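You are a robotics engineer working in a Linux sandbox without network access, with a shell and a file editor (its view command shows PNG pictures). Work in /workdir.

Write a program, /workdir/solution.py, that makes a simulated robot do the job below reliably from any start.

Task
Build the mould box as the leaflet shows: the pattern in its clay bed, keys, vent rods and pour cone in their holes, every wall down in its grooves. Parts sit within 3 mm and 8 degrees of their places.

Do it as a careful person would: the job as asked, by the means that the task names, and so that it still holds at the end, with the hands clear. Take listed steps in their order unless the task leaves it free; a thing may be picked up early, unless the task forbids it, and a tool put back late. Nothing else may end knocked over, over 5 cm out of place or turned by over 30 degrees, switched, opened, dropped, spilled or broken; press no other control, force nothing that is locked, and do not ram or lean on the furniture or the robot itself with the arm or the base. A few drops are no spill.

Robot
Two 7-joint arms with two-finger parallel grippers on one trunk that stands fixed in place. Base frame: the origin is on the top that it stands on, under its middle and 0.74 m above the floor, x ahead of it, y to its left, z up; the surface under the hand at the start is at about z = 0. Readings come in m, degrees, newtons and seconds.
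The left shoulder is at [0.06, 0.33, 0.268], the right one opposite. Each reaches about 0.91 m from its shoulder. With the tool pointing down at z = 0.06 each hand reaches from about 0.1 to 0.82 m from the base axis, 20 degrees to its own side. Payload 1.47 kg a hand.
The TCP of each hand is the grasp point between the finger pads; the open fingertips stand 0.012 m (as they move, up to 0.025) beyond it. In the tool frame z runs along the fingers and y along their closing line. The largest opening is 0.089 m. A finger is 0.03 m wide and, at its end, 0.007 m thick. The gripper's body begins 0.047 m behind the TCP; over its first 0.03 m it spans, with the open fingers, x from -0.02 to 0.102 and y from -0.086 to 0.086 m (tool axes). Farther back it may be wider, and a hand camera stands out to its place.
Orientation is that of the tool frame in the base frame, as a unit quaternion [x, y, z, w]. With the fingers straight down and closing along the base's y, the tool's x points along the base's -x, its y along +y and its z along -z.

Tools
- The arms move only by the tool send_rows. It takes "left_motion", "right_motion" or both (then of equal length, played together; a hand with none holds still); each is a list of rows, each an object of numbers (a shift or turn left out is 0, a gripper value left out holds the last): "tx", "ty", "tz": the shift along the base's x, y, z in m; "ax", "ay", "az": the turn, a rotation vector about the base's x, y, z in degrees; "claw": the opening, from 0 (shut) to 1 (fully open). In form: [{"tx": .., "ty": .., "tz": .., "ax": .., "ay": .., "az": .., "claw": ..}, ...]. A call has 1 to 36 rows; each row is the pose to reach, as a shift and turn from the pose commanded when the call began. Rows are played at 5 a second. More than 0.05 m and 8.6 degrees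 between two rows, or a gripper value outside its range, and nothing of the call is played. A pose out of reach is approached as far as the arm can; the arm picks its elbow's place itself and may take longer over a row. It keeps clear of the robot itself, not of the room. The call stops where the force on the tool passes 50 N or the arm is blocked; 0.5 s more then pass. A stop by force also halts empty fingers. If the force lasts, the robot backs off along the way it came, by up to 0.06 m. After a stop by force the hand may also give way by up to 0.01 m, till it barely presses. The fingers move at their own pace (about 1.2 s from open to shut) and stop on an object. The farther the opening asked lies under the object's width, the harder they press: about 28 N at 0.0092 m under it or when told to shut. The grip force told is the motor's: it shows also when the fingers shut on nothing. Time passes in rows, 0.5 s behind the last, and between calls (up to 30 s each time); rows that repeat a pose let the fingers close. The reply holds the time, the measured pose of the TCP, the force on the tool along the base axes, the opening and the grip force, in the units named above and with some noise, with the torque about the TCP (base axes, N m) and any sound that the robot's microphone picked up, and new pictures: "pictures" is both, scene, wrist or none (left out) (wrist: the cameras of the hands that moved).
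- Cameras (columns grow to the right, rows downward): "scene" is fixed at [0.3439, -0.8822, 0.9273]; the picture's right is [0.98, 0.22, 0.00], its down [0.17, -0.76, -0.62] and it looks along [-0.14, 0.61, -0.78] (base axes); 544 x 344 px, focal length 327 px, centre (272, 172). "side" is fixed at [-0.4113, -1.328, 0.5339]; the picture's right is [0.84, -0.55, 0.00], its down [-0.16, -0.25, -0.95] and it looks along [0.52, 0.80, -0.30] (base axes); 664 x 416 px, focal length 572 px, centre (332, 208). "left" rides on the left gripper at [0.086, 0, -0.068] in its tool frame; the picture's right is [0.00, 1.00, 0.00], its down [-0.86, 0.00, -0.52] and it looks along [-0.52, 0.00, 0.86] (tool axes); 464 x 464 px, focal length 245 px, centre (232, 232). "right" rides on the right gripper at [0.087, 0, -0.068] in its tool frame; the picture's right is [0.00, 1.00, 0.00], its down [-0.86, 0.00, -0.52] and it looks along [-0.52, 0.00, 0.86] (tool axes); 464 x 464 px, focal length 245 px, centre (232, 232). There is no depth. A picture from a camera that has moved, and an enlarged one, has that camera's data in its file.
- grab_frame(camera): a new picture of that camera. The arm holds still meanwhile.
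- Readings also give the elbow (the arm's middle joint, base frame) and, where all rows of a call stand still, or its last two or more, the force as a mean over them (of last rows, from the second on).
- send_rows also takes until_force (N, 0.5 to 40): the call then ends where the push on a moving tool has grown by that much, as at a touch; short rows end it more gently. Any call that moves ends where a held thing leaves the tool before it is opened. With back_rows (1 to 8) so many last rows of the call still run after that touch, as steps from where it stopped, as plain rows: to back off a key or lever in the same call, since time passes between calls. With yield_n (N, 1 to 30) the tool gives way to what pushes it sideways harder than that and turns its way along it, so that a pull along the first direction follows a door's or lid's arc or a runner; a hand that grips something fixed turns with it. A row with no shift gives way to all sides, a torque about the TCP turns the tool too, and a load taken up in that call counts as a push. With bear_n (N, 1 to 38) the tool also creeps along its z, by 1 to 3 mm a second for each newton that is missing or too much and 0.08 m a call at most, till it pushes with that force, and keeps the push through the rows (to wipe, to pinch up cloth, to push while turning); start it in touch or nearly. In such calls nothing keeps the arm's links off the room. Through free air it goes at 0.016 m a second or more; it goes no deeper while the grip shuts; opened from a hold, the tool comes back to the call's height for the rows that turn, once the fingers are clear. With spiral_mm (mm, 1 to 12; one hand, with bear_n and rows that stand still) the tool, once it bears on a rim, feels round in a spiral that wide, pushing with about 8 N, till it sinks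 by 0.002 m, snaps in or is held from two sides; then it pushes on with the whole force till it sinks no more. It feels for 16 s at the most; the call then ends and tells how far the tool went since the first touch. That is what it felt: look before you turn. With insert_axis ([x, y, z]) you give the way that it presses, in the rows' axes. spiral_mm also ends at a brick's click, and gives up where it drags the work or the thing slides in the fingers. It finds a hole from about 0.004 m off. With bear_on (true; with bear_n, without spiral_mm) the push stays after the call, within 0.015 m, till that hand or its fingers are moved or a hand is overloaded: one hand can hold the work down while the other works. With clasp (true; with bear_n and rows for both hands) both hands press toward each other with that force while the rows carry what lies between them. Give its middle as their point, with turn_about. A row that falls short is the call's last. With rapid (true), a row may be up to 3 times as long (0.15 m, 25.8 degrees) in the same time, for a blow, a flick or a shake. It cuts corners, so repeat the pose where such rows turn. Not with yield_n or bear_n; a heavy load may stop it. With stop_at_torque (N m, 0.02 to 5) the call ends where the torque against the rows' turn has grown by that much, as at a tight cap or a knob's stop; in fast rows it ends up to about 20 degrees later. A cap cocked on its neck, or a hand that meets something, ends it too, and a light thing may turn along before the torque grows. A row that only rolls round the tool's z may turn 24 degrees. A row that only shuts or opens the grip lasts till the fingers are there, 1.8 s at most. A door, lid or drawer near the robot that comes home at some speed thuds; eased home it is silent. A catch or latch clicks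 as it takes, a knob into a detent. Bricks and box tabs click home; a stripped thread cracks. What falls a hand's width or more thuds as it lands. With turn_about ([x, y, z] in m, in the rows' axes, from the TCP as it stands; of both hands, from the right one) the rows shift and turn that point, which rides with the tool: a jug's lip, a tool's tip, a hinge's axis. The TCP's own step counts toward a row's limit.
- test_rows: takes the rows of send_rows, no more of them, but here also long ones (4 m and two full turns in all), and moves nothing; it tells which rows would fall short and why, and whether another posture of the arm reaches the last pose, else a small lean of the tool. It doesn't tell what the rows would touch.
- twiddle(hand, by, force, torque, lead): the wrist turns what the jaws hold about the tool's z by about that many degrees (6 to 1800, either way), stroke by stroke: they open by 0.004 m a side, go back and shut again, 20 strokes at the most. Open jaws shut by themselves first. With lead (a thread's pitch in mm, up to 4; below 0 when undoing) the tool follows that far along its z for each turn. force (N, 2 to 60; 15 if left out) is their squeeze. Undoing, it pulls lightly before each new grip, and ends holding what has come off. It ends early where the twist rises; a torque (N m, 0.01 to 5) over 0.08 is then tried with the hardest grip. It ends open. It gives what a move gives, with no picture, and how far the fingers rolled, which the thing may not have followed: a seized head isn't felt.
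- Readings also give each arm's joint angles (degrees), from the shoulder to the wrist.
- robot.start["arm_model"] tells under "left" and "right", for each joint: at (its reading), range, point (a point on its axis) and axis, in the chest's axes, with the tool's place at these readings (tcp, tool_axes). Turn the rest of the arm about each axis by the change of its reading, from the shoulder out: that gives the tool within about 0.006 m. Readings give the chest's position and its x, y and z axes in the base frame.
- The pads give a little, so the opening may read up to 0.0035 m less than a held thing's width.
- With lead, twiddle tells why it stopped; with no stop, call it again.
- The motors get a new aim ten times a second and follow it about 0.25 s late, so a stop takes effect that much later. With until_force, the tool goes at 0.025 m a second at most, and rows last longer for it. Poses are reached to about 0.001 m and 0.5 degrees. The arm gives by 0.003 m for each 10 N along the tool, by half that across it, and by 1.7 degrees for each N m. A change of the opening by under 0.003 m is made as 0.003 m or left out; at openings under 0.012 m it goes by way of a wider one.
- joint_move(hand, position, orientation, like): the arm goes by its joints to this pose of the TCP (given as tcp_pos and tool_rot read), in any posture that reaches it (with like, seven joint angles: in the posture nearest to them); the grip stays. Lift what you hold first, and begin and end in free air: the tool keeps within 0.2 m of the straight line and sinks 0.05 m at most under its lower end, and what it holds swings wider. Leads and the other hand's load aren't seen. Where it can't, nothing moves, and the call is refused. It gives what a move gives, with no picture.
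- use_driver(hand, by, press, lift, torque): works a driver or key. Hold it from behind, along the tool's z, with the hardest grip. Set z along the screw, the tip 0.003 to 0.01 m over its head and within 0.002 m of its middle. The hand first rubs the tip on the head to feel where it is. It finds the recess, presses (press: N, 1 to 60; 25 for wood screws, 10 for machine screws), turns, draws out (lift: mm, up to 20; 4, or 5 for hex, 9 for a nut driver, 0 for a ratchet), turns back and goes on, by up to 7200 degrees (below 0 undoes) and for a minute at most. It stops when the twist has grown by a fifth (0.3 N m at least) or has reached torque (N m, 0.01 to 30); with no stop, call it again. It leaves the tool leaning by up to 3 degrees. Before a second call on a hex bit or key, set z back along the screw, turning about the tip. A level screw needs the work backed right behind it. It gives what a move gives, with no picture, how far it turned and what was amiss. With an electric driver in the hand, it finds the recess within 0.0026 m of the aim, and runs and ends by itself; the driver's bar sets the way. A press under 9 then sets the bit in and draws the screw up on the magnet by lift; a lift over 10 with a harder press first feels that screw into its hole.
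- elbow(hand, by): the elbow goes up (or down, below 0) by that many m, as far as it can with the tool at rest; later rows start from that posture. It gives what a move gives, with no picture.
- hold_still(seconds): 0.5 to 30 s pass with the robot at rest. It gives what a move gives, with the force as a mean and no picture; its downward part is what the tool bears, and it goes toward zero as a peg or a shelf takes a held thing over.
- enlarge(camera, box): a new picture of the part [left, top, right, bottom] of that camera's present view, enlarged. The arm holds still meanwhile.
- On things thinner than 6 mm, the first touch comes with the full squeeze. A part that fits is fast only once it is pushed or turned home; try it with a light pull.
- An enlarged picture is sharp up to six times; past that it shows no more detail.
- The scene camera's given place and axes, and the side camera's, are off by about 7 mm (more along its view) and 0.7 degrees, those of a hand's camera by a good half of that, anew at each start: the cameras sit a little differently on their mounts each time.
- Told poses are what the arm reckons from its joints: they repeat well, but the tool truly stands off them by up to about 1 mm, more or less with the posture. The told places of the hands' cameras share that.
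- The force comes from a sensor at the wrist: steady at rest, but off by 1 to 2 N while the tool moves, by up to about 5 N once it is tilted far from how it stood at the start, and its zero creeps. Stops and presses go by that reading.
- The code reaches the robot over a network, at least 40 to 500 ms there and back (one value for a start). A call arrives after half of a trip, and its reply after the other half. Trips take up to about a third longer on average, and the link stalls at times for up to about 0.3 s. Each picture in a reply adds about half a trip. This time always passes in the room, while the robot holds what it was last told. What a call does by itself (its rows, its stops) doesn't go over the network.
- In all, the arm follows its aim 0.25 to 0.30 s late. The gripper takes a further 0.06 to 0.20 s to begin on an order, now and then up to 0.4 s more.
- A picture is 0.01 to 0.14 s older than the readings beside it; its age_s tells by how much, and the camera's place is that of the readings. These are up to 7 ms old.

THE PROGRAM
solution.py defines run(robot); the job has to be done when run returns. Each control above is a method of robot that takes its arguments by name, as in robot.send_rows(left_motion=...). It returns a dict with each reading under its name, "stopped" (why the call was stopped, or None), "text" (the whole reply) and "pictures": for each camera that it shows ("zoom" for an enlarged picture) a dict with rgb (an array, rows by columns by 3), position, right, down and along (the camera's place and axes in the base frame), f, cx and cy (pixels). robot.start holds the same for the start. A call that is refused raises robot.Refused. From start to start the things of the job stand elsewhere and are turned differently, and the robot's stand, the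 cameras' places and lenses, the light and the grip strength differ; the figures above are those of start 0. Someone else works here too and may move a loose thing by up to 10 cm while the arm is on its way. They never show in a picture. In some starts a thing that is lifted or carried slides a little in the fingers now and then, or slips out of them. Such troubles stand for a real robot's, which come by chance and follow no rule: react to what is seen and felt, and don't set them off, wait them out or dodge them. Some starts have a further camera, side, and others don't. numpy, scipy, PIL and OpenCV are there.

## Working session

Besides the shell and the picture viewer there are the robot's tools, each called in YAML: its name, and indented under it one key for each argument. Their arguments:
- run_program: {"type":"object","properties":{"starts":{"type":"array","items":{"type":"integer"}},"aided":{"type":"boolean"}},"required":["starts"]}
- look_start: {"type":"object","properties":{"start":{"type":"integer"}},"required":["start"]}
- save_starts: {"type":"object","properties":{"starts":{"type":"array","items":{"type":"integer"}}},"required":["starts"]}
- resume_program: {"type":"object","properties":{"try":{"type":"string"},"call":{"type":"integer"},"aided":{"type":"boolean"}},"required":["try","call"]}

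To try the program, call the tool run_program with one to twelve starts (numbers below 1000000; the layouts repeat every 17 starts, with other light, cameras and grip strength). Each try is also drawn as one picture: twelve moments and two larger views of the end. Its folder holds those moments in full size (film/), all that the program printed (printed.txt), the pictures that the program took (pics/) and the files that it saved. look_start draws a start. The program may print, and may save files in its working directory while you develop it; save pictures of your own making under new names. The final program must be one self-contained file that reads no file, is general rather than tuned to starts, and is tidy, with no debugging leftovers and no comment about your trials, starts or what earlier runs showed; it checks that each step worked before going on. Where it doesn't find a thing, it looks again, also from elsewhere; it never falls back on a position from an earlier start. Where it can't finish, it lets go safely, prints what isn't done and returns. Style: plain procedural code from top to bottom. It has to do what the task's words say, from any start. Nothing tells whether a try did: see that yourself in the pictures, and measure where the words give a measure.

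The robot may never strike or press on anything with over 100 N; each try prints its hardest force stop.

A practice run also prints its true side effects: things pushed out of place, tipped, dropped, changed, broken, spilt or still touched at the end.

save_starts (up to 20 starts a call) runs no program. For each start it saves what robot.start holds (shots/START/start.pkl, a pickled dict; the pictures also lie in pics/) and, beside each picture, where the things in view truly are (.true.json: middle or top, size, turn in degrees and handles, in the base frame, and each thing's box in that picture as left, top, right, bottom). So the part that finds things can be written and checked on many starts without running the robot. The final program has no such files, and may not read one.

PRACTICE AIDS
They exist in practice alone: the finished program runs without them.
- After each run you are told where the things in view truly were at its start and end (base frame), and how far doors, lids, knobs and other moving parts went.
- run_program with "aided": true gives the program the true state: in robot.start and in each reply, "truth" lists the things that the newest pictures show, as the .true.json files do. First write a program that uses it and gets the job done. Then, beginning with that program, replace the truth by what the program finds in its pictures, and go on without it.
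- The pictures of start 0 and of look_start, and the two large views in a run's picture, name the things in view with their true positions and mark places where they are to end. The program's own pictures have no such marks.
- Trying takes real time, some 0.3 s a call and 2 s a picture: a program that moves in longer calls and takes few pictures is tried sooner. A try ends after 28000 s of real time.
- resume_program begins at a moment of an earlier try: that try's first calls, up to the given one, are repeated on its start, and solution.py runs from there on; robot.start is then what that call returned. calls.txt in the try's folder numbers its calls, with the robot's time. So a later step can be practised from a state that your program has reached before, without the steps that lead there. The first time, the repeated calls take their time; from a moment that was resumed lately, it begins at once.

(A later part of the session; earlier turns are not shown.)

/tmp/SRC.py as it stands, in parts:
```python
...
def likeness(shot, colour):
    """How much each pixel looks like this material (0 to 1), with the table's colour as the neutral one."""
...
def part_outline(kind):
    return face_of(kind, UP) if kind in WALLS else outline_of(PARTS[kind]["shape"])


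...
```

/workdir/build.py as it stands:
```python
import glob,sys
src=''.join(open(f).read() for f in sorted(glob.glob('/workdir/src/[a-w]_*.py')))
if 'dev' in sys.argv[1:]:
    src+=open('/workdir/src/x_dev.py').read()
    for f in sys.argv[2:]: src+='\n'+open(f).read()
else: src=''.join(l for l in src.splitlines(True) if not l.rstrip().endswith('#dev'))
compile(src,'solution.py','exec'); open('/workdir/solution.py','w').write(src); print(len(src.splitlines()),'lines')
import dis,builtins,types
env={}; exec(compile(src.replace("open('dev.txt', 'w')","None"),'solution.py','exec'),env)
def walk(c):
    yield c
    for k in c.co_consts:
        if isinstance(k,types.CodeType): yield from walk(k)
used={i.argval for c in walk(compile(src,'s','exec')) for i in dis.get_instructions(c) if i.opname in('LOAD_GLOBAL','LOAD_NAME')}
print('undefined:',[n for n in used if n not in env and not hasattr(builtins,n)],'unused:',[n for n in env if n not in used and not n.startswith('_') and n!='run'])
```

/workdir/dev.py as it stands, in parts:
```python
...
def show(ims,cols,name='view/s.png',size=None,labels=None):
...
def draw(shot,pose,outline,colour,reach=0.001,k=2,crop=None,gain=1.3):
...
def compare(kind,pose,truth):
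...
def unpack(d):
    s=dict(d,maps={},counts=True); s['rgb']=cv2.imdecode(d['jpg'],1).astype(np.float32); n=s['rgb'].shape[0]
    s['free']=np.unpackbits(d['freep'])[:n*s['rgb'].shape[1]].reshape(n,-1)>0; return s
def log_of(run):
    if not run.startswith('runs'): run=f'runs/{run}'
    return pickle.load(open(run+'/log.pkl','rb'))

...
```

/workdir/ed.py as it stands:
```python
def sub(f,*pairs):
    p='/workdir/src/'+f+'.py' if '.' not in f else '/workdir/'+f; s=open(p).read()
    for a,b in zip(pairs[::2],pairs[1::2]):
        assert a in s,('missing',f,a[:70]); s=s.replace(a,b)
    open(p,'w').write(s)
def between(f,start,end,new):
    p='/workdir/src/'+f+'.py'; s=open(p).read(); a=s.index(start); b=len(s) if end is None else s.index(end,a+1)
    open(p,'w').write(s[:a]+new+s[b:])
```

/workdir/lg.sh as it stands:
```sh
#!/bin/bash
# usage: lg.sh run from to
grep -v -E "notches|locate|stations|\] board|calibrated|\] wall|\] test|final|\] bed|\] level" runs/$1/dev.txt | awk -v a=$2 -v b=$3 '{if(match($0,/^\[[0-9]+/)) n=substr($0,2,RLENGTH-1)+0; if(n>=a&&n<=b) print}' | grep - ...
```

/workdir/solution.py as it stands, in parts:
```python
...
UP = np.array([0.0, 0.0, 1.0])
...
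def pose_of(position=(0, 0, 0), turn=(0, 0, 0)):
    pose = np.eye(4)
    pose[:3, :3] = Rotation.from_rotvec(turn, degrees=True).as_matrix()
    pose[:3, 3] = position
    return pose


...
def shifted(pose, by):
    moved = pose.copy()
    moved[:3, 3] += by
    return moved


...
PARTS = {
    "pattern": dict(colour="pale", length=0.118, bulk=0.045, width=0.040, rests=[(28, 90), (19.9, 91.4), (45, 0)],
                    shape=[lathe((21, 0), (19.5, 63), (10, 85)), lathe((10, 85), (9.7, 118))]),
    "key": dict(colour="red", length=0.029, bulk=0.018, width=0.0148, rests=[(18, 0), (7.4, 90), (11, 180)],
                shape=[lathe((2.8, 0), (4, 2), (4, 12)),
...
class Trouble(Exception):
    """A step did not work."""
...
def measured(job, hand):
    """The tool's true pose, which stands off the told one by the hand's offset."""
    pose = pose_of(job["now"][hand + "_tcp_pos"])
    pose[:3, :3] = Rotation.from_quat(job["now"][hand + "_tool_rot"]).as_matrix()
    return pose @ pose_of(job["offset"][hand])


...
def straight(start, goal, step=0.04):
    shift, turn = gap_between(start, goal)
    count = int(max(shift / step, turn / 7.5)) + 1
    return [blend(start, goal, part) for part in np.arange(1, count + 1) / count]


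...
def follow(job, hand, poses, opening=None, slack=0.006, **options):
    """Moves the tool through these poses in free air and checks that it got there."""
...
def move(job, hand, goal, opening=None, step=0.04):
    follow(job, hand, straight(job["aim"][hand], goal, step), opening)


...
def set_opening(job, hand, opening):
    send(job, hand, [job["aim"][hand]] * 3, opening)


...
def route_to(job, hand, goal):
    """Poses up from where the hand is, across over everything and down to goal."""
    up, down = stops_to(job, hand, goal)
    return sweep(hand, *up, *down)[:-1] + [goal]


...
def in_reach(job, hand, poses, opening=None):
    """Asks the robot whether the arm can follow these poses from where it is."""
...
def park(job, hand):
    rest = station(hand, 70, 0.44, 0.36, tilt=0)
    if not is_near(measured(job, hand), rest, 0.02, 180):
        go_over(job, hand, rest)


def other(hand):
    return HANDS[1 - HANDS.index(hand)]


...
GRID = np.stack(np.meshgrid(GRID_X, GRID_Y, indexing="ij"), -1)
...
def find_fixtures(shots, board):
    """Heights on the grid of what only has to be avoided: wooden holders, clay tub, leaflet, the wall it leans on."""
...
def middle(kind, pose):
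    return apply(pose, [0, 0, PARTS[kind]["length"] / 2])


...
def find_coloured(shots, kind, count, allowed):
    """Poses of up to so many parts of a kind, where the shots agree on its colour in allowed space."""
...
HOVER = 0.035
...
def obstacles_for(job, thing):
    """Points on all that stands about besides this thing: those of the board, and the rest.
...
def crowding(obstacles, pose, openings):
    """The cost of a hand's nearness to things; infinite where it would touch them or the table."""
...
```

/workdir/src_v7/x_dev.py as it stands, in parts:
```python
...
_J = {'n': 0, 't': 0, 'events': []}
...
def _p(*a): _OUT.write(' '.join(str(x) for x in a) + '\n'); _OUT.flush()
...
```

View /workdir/view/s.png

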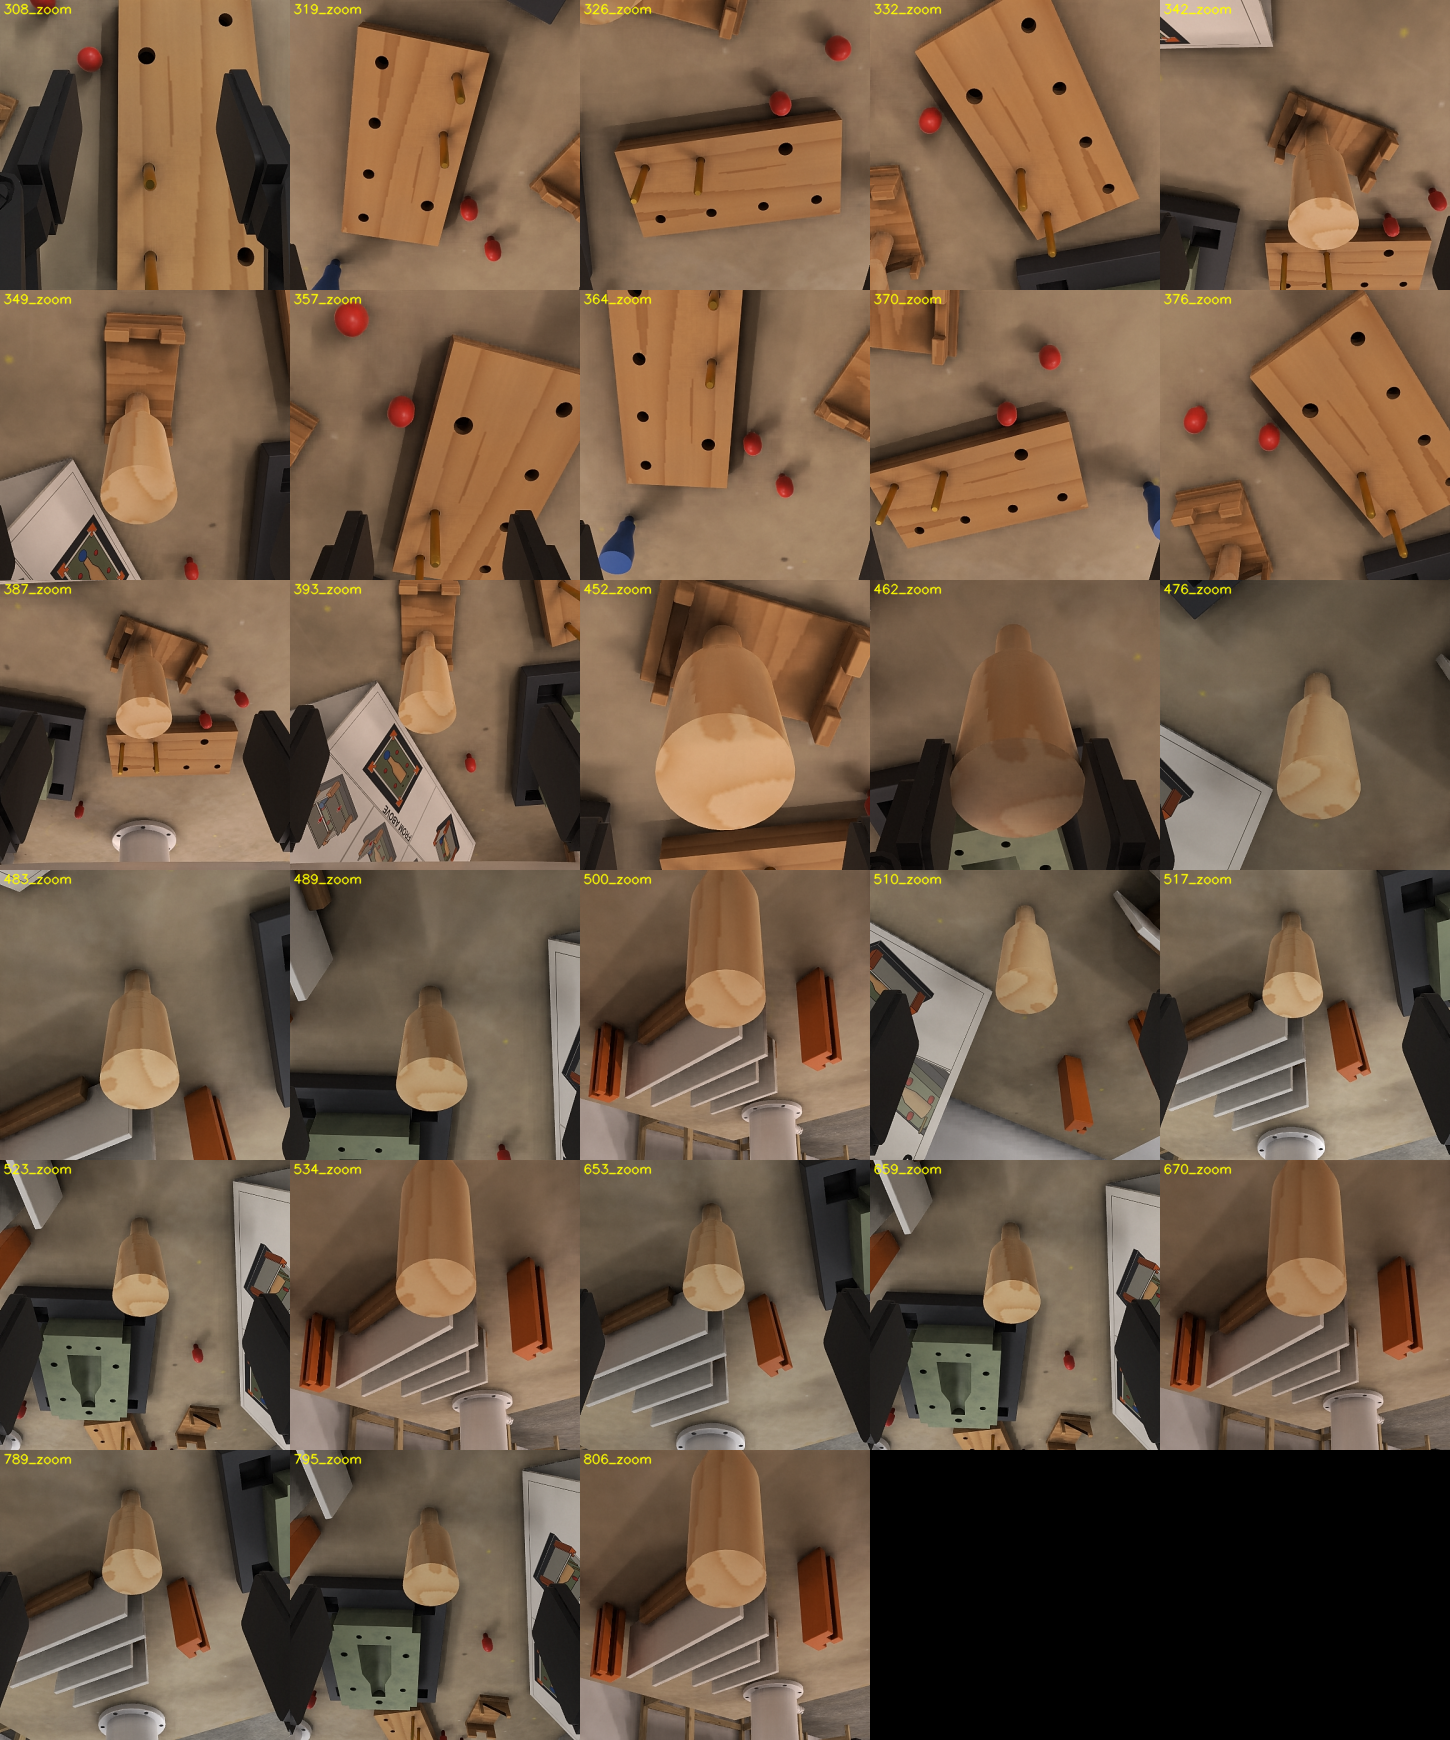

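```bash
cd /workdir && sed -n '136,152p' runs/032_start225/calls.txt; cat drop.py cfg.py; echo '_ABORT, _CALLS = 1, 700' > cfg1.py; python3 build.py dev cfg1.py
```

```text
136 219.4 s joint_move
137 221.7 s send_rows
138 221.9 s grab_frame
139 222.3 s test_rows
140 224.3 s joint_move
141 225.7 s send_rows
142 225.9 s grab_frame
143 226.3 s test_rows
144 228.1 s joint_move
145 229.4 s send_rows
146 229.7 s grab_frame
147 230.1 s test_rows
148 231.8 s joint_move
149 233.3 s send_rows
150 233.6 s grab_frame
151 234.0 s test_rows
152 235.7 s joint_move
_SKIP, _DROPS = [], []
_pick0, _begin0 = pick_up, begin
def begin(robot):
    job = _begin0(robot)
    for k in _SKIP: job["setbacks"][k] = 99
    _J['rng'] = np.random.default_rng(int(abs(job["bracket"]["left"][0, 3]) * 1e7) + int(robot.start["pictures"]["scene"]["rgb"].sum()))
    _J['drops'] = [_J['rng'].choice(d) for d in _DROPS]
    return job
def pick_up(job, plan):
    _pick0(job, plan)
    kind, hand = plan["thing"]["kind"], plan["hand"]
    if kind in _J['drops'] and plan["put"]["place"]:
        _J['drops'].remove(kind)
        park(job, other(hand))
        way = route_to(job, hand, shifted(plan["put"]["tool"], UP * (plan["put"]["depth"] + HOVER)))
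        n = int(_J['rng'].integers(2, max(3, int(len(way) * _FRAC))))
        follow(job, hand, way[:n])
        set_opening(job, hand, job["load"]["width"] + 0.008)
        _p('   DROPPED', kind, n, len(way), measured(job, hand)[:3, 3].round(3))
        job["load"] = None
        raise Trouble("dropped (dev)")
_SKIP = ['pattern', 'key', 'post', 'short wall', 'long wall']
_DROPS = [['rod'], ['rod'], ['cone'], ['cone']]
_ABORT, _CALLS, _FRAC = 7, 1000, 0.6
2101 lines
undefined: [] unused: []
```

```bash
cd /workdir && sed -n '106,128p' runs/032_start225/calls.txt | tr '\n' ';'
```

```text
106 140.6 s send_rows;107 140.8 s grab_frame;108 171.9 s send_rows;109 174.2 s joint_move;110 177.3 s joint_move;111 179.6 s joint_move;112 181.4 s send_rows;113 181.7 s test_rows;114 182.0 s test_rows;115 184.5 s joint_move;116 186.2 s joint_move;117 192.3 s send_rows;118 192.6 s grab_frame;119 193.0 s enlarge;120 193.6 s test_rows;121 194.6 s send_rows;122 197.9 s send_rows;123 199.9 s send_rows;124 201.5 s send_rows;125 203.2 s send_rows;126 204.2 s send_rows;127 205.3 s send_rows;128 207.8 s joint_move;
```

resume_program:
  try: "032_start225"
  call: 126
  aided: true

```text
start 225: the program ran to its end; ended at 1124 s after 431 calls; force stops 0; side effects: none; picture: runs/033_start225/film.png
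truly, at the start (base frame, m): moulding board middle [0.343, -0.118, 0.026], turned -105.0 degrees; small bottle pattern middle [0.479, -0.357, 0.028], turned 163.0 degrees; mould key middle [0.415, -0.462, 0.015], turned 35.0 degrees; mould key middle [0.5, -0.136, 0.015], turned 154.0 degrees; mould key middle [0.383, -0.421, 0.015], turned -37.0 degrees; mould key middle [0.184, -0.224, 0.015], turned 149.0 degrees; vent rod middle [0.346, -0.31, 0.036], turned -90.0 degrees; vent rod middle [0.346, -0.355, 0.036], turned -90.0 degrees; pour cone middle [0.27, -0.523, 0.029], turned -159.0 degrees; corner post middle [0.609, 0.275, 0.044], turned 16.0 degrees; corner post middle [0.424, 0.311, 0.044], turned -91.0 degrees; corner post middle [0.317, 0.094, 0.044], turned -174.0 degrees; corner post middle [0.488, 0.292, 0.044], turned -176.0 degrees; short box wall middle [0.276, 0.228, 0.042], turned -92.0 degrees; short box wall middle [0.314, 0.227, 0.042], turned -92.0 degrees; long box wall middle [0.352, 0.225, 0.042], turned -92.0 degrees
truly, at the end (base frame, m): moulding board middle [0.343, -0.118, 0.026], turned -105.0 degrees; small bottle pattern middle [0.461, 0.08, 0.059], turned 117.0 degrees; mould key middle [0.415, -0.462, 0.015], turned 35.0 degrees; mould key middle [0.5, -0.136, 0.015], turned 154.0 degrees; mould key middle [0.383, -0.421, 0.015], turned -37.0 degrees; mould key middle [0.184, -0.224, 0.015], turned 149.0 degrees; vent rod middle [0.346, -0.31, 0.036], turned -90.0 degrees; vent rod middle [0.346, -0.355, 0.036], turned -90.0 degrees; pour cone middle [0.27, -0.523, 0.029], turned -159.0 degrees; corner post middle [0.609, 0.275, 0.044], turned 16.0 degrees; corner post middle [0.424, 0.311, 0.044], turned -91.0 degrees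; corner post middle [0.317, 0.094, 0.044], turned -174.0 degrees; corner post middle [0.488, 0.292, 0.044], turned -176.0 degrees; short box wall middle [0.276, 0.228, 0.042], turned -92.0 degrees; short box wall middle [0.314, 0.227, 0.042], turned -92.0 degrees; long box wall middle [0.352, 0.225, 0.042], turned -92.0 degrees
pattern: the pattern is not where it was; looking again
pattern: the pattern is not where it was; looking again
ABORTED (dev)
calls 431 t 1123 cpu 627 {'study pattern': 6, 'down': 1, 'trouble': 2}
```

```bash
cd /workdir && bash lg.sh 033_start225 0 500 200; cat > t52.py <<'E'
from dev import *
L=log_of(sys.argv[1]); ims=[]; lab=[]
for l in L:
    if l['tag'] in('check','held','study') and l['kind']=='pattern':
        for x in l['shots'][-1:]:
            s=unpack(x); P=l['found'][0]['pose'] if l.get('found') else l.get('pose',l['before'])
            ims+=[draw(s,P,part_outline('pattern')(s,P),'pale',k=1,gain=1),likeness(s,'pale')]; lab+=[f"{l['n']} {l['tag']} {l.get('score',0):.2f}",'']
show(ims[:30],6,size=250,labels=lab)
E
python3 t52.py 033_start225
```

```text
[104 t345] survey 16 filled 0
   odd pattern [0.486,-0.345,0.089] axis [0,0,1] true-est [0.8,0.6,-23.5] tilt 180
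[127 t405] study pattern ['pattern [0.345,-0.403,0.02] axis [0.07,-1,-0.02] true-est [142,58.9,45.4] tilt 180']
[134 t427] plan pattern right cost 10.7 [0.28,-4.87,0.04,-81,-0] -> [0.53,44.39,0.04,15.61,-0] RELAY w 42+12
[139 t439] check [2,-1.8,-0] [-0,-0,-2.6] q 0.31 true-est [142.8,60.8,45.4] tilt 180
[158 t461] study pattern ['pattern [0.488,-0.345,0.115] axis [0.03,-0.05,1] true-est [-0.9,0.9,-50.3] tilt 180']
[174 t484] study pattern ['pattern [0.487,-0.344,0.065] axis [-0,0,-1] true-est [0.5,-0.1,-0.1] tilt 180']
[213 t602] plan pattern right cost 3.6 [0.43,-1.89,0.14,3.83,-0.13] -> [0.57,45.69,0.13,14.31,-0] RELAY w 41+12
[218 t790] check [0.1,0.6,0] [0,0,0] q 0.78 true-est [0.4,-0.7,-0.1] tilt 180
[221 t794] reached {'met': False,'height': -0.0002}
[222 t796] gripped 0.0411 28.0 [-0.3,0,0.1] [-0.1,-0.1,0]
[228 t804] held [0.1,-0.1,0] [-0.2,0,0] q 0.83 true-est [0.4,-0,-0.1] tilt 180
[230 t811] down {'pattern',0.0002}
[254 t843] study pattern ['pattern [0.461,0.08,0.118] axis [0,0,1] true-est [0.5,0.2,-59.1] tilt 180']
[260 t859] plan pattern right cost 12.4 [0.57,43.54,0.12,-88.54,-45] -> [0.36,37.06,0.07,37.93,45]  w 40+12
[265 t866] check [-0.1,-0.2,0] [0,0,0] q 0.28 true-est [0.5,0.3,-59.1] tilt 180
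[287 t896] study pattern ['pattern [0.461,0.08,0.118] axis [0,0,1] true-est [0.5,0.3,-59] tilt 180']
[293 t912] plan pattern right cost 12.4 [0.57,43.54,0.12,-88.54,-45] -> [0.36,37.06,0.07,37.93,45]  w 40+12
[298 t920] check [0,-0.1,0] [0,0,0] q 0.29 true-est [0.5,0.4,-59] tilt 180
[298 t920] trouble {'pattern: the pattern is not where it was'}
[404 t1056] survey 16 filled 0
   odd pattern [0.462,0.08,0.111] axis [0,0,1] true-est [-1.5,-0.3,-52.2] tilt 180
[420 t1101] study pattern ['pattern [0.461,0.08,0.118] axis [0,0,1] true-est [0.4,0.2,-59.1] tilt 180']
[426 t1116] plan pattern right cost 12.4 [0.57,43.54,0.12,-88.54,-45] -> [0.36,37.08,0.07,37.93,45]  w 40+12
[431 t1123] check [0.1,-0.3,0] [0,0,0] q 0.28 true-est [0.4,0.5,-59.1] tilt 180
[431 t1123] trouble {'pattern: the pattern is not where it was'}
```

View /workdir/view/s.png

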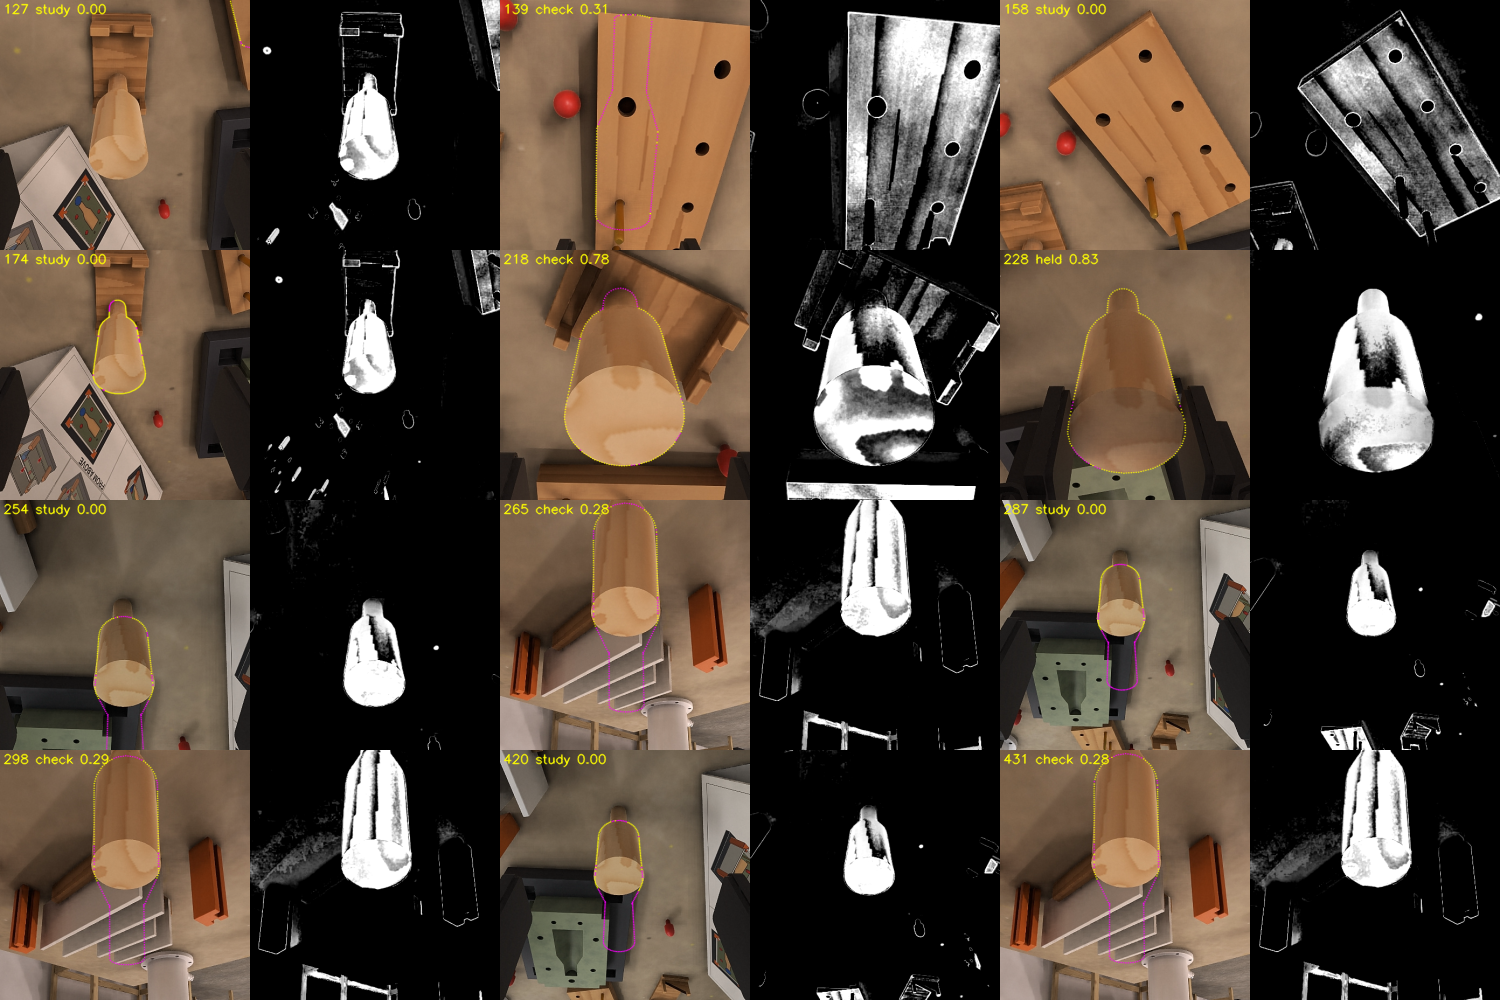

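```bash
cd /workdir && python3 - <<'E'
from ed import *
sub('b_model','''    "pattern": dict(colour="pale", length=0.118, bulk=0.045, width=0.040, rests=[(28, 90), (19.9, 91.4), (45, 0)],
''','''    "pattern": dict(colour="pale", length=0.118, bulk=0.045, width=0.040,
                    rests=[(28, 90), (19.9, 91.4), (45, 0), (73, 180)],
''')
E
cat > drop2.py <<'E'
_SKIP, _DROPS = [], []
_pick0, _begin0 = pick_up, begin
def begin(robot):
    job = _begin0(robot)
    for k in _SKIP: job["setbacks"][k] = 99
    _J['rng'] = np.random.default_rng(int(abs(job["bracket"]["left"][0, 3]) * 1e7) + int(robot.start["pictures"]["scene"]["rgb"].sum()))
    _J['drops'] = [_J['rng'].choice(d) for d in _DROPS]
    return job
def pick_up(job, plan):
    _pick0(job, plan)
    kind, hand, rng = plan["thing"]["kind"], plan["hand"], _J['rng']
    if kind in _J['drops'] and plan["put"]["place"]:
        _J['drops'].remove(kind)
        park(job, other(hand))
        if rng.random() < _NEAR:
            a = rng.uniform(15, 45) * rng.choice([-1, 1]); n = -1; way = []
            for s in (1, -1):
                goal = shifted(job["aim"][hand], UP * rng.uniform(0.01, 0.05)) @ pose_of(turn=(0, a * s, 0))
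                if crowding(obstacles_for(job, None), goal, [0.06]) < 1 and in_reach(job, hand, straight(job["aim"][hand], goal)):
                    move(job, hand, goal); n = -abs(a); break
        else:
            way = route_to(job, hand, shifted(plan["put"]["tool"], UP * (plan["put"]["depth"] + HOVER)))
            n = int(rng.integers(1, max(3, int(len(way) * _FRAC))))
            follow(job, hand, way[:n])
        set_opening(job, hand, job["load"]["width"] + 0.012)
        _p('   DROPPED', kind, n, len(way), measured(job, hand)[:3, 3].round(3))
        job["load"] = None
        raise Trouble("dropped (dev)")
E
cat > cfg2.py <<'E'
_SKIP = ['rod', 'cone', 'key', 'post', 'short wall', 'long wall']
_DROPS = [['pattern']]
_ABORT, _CALLS, _FRAC, _NEAR = 4, 700, 0.8, 0.5
E
python3 build.py dev drop2.py cfg2.py
cat > t53.py <<'E'
from dev import *
L=log_of(sys.argv[1]); K=sys.argv[2]
for l in L:
    if l['tag']=='stations': shots=[unpack(x) for x in l['shots']]; H=find_fixtures(shots,l['board']); al=True
    elif l['tag']=='study' and l['kind']==K: shots=[unpack(x) for x in l['shots']]; al=np.linalg.norm(GRID-middle(K,l['before'])[:2],axis=2)<.18
    else: continue
    print(l['n'],l['tag'],[(compare(K,p,l['truth']),middle(K,p).round(3),p[:3,2].round(2)) for p in find_coloured(shots,K,1,al&(H<.03))])
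E
OMP_NUM_THREADS=1 python3 t53.py 033_start225 pattern
```

```text
2133 lines
undefined: [] unused: []
104 stations [(([-0.6, -0.4, -6.0], 0.0, 0.0), array([ 0.486, -0.344,  0.059]), array([-0.,  0., -1.]))]
127 study [(([-0.4, 0.4, -0.1], 0.1, 0.0), array([ 0.487, -0.344,  0.065]), array([-0.,  0., -1.]))]
158 study [(([-0.2, 0.5, -0.0], 0.1, 0.0), array([ 0.487, -0.343,  0.065]), array([-0.,  0., -1.]))]
174 study [(([-0.5, 0.1, 0.2], 0.2, 0.0), array([ 0.487, -0.344,  0.065]), array([-0.,  0., -1.]))]
254 study [(([-0.4, -0.2, 0.0], 0.0, 0.0), array([0.461, 0.08 , 0.059]), array([ 0.,  0., -1.]))]
287 study [(([-0.4, -0.2, 0.0], 0.0, 0.0), array([0.461, 0.08 , 0.059]), array([-0., -0., -1.]))]
404 stations [(([-0.5, -0.2, -0.0], 0.0, 0.0), array([0.46 , 0.08 , 0.059]), array([ 0., -0., -1.]))]
420 study [(([-0.5, -0.2, 0.0], 0.0, 0.0), array([0.461, 0.08 , 0.059]), array([-0.,  0., -1.]))]
```

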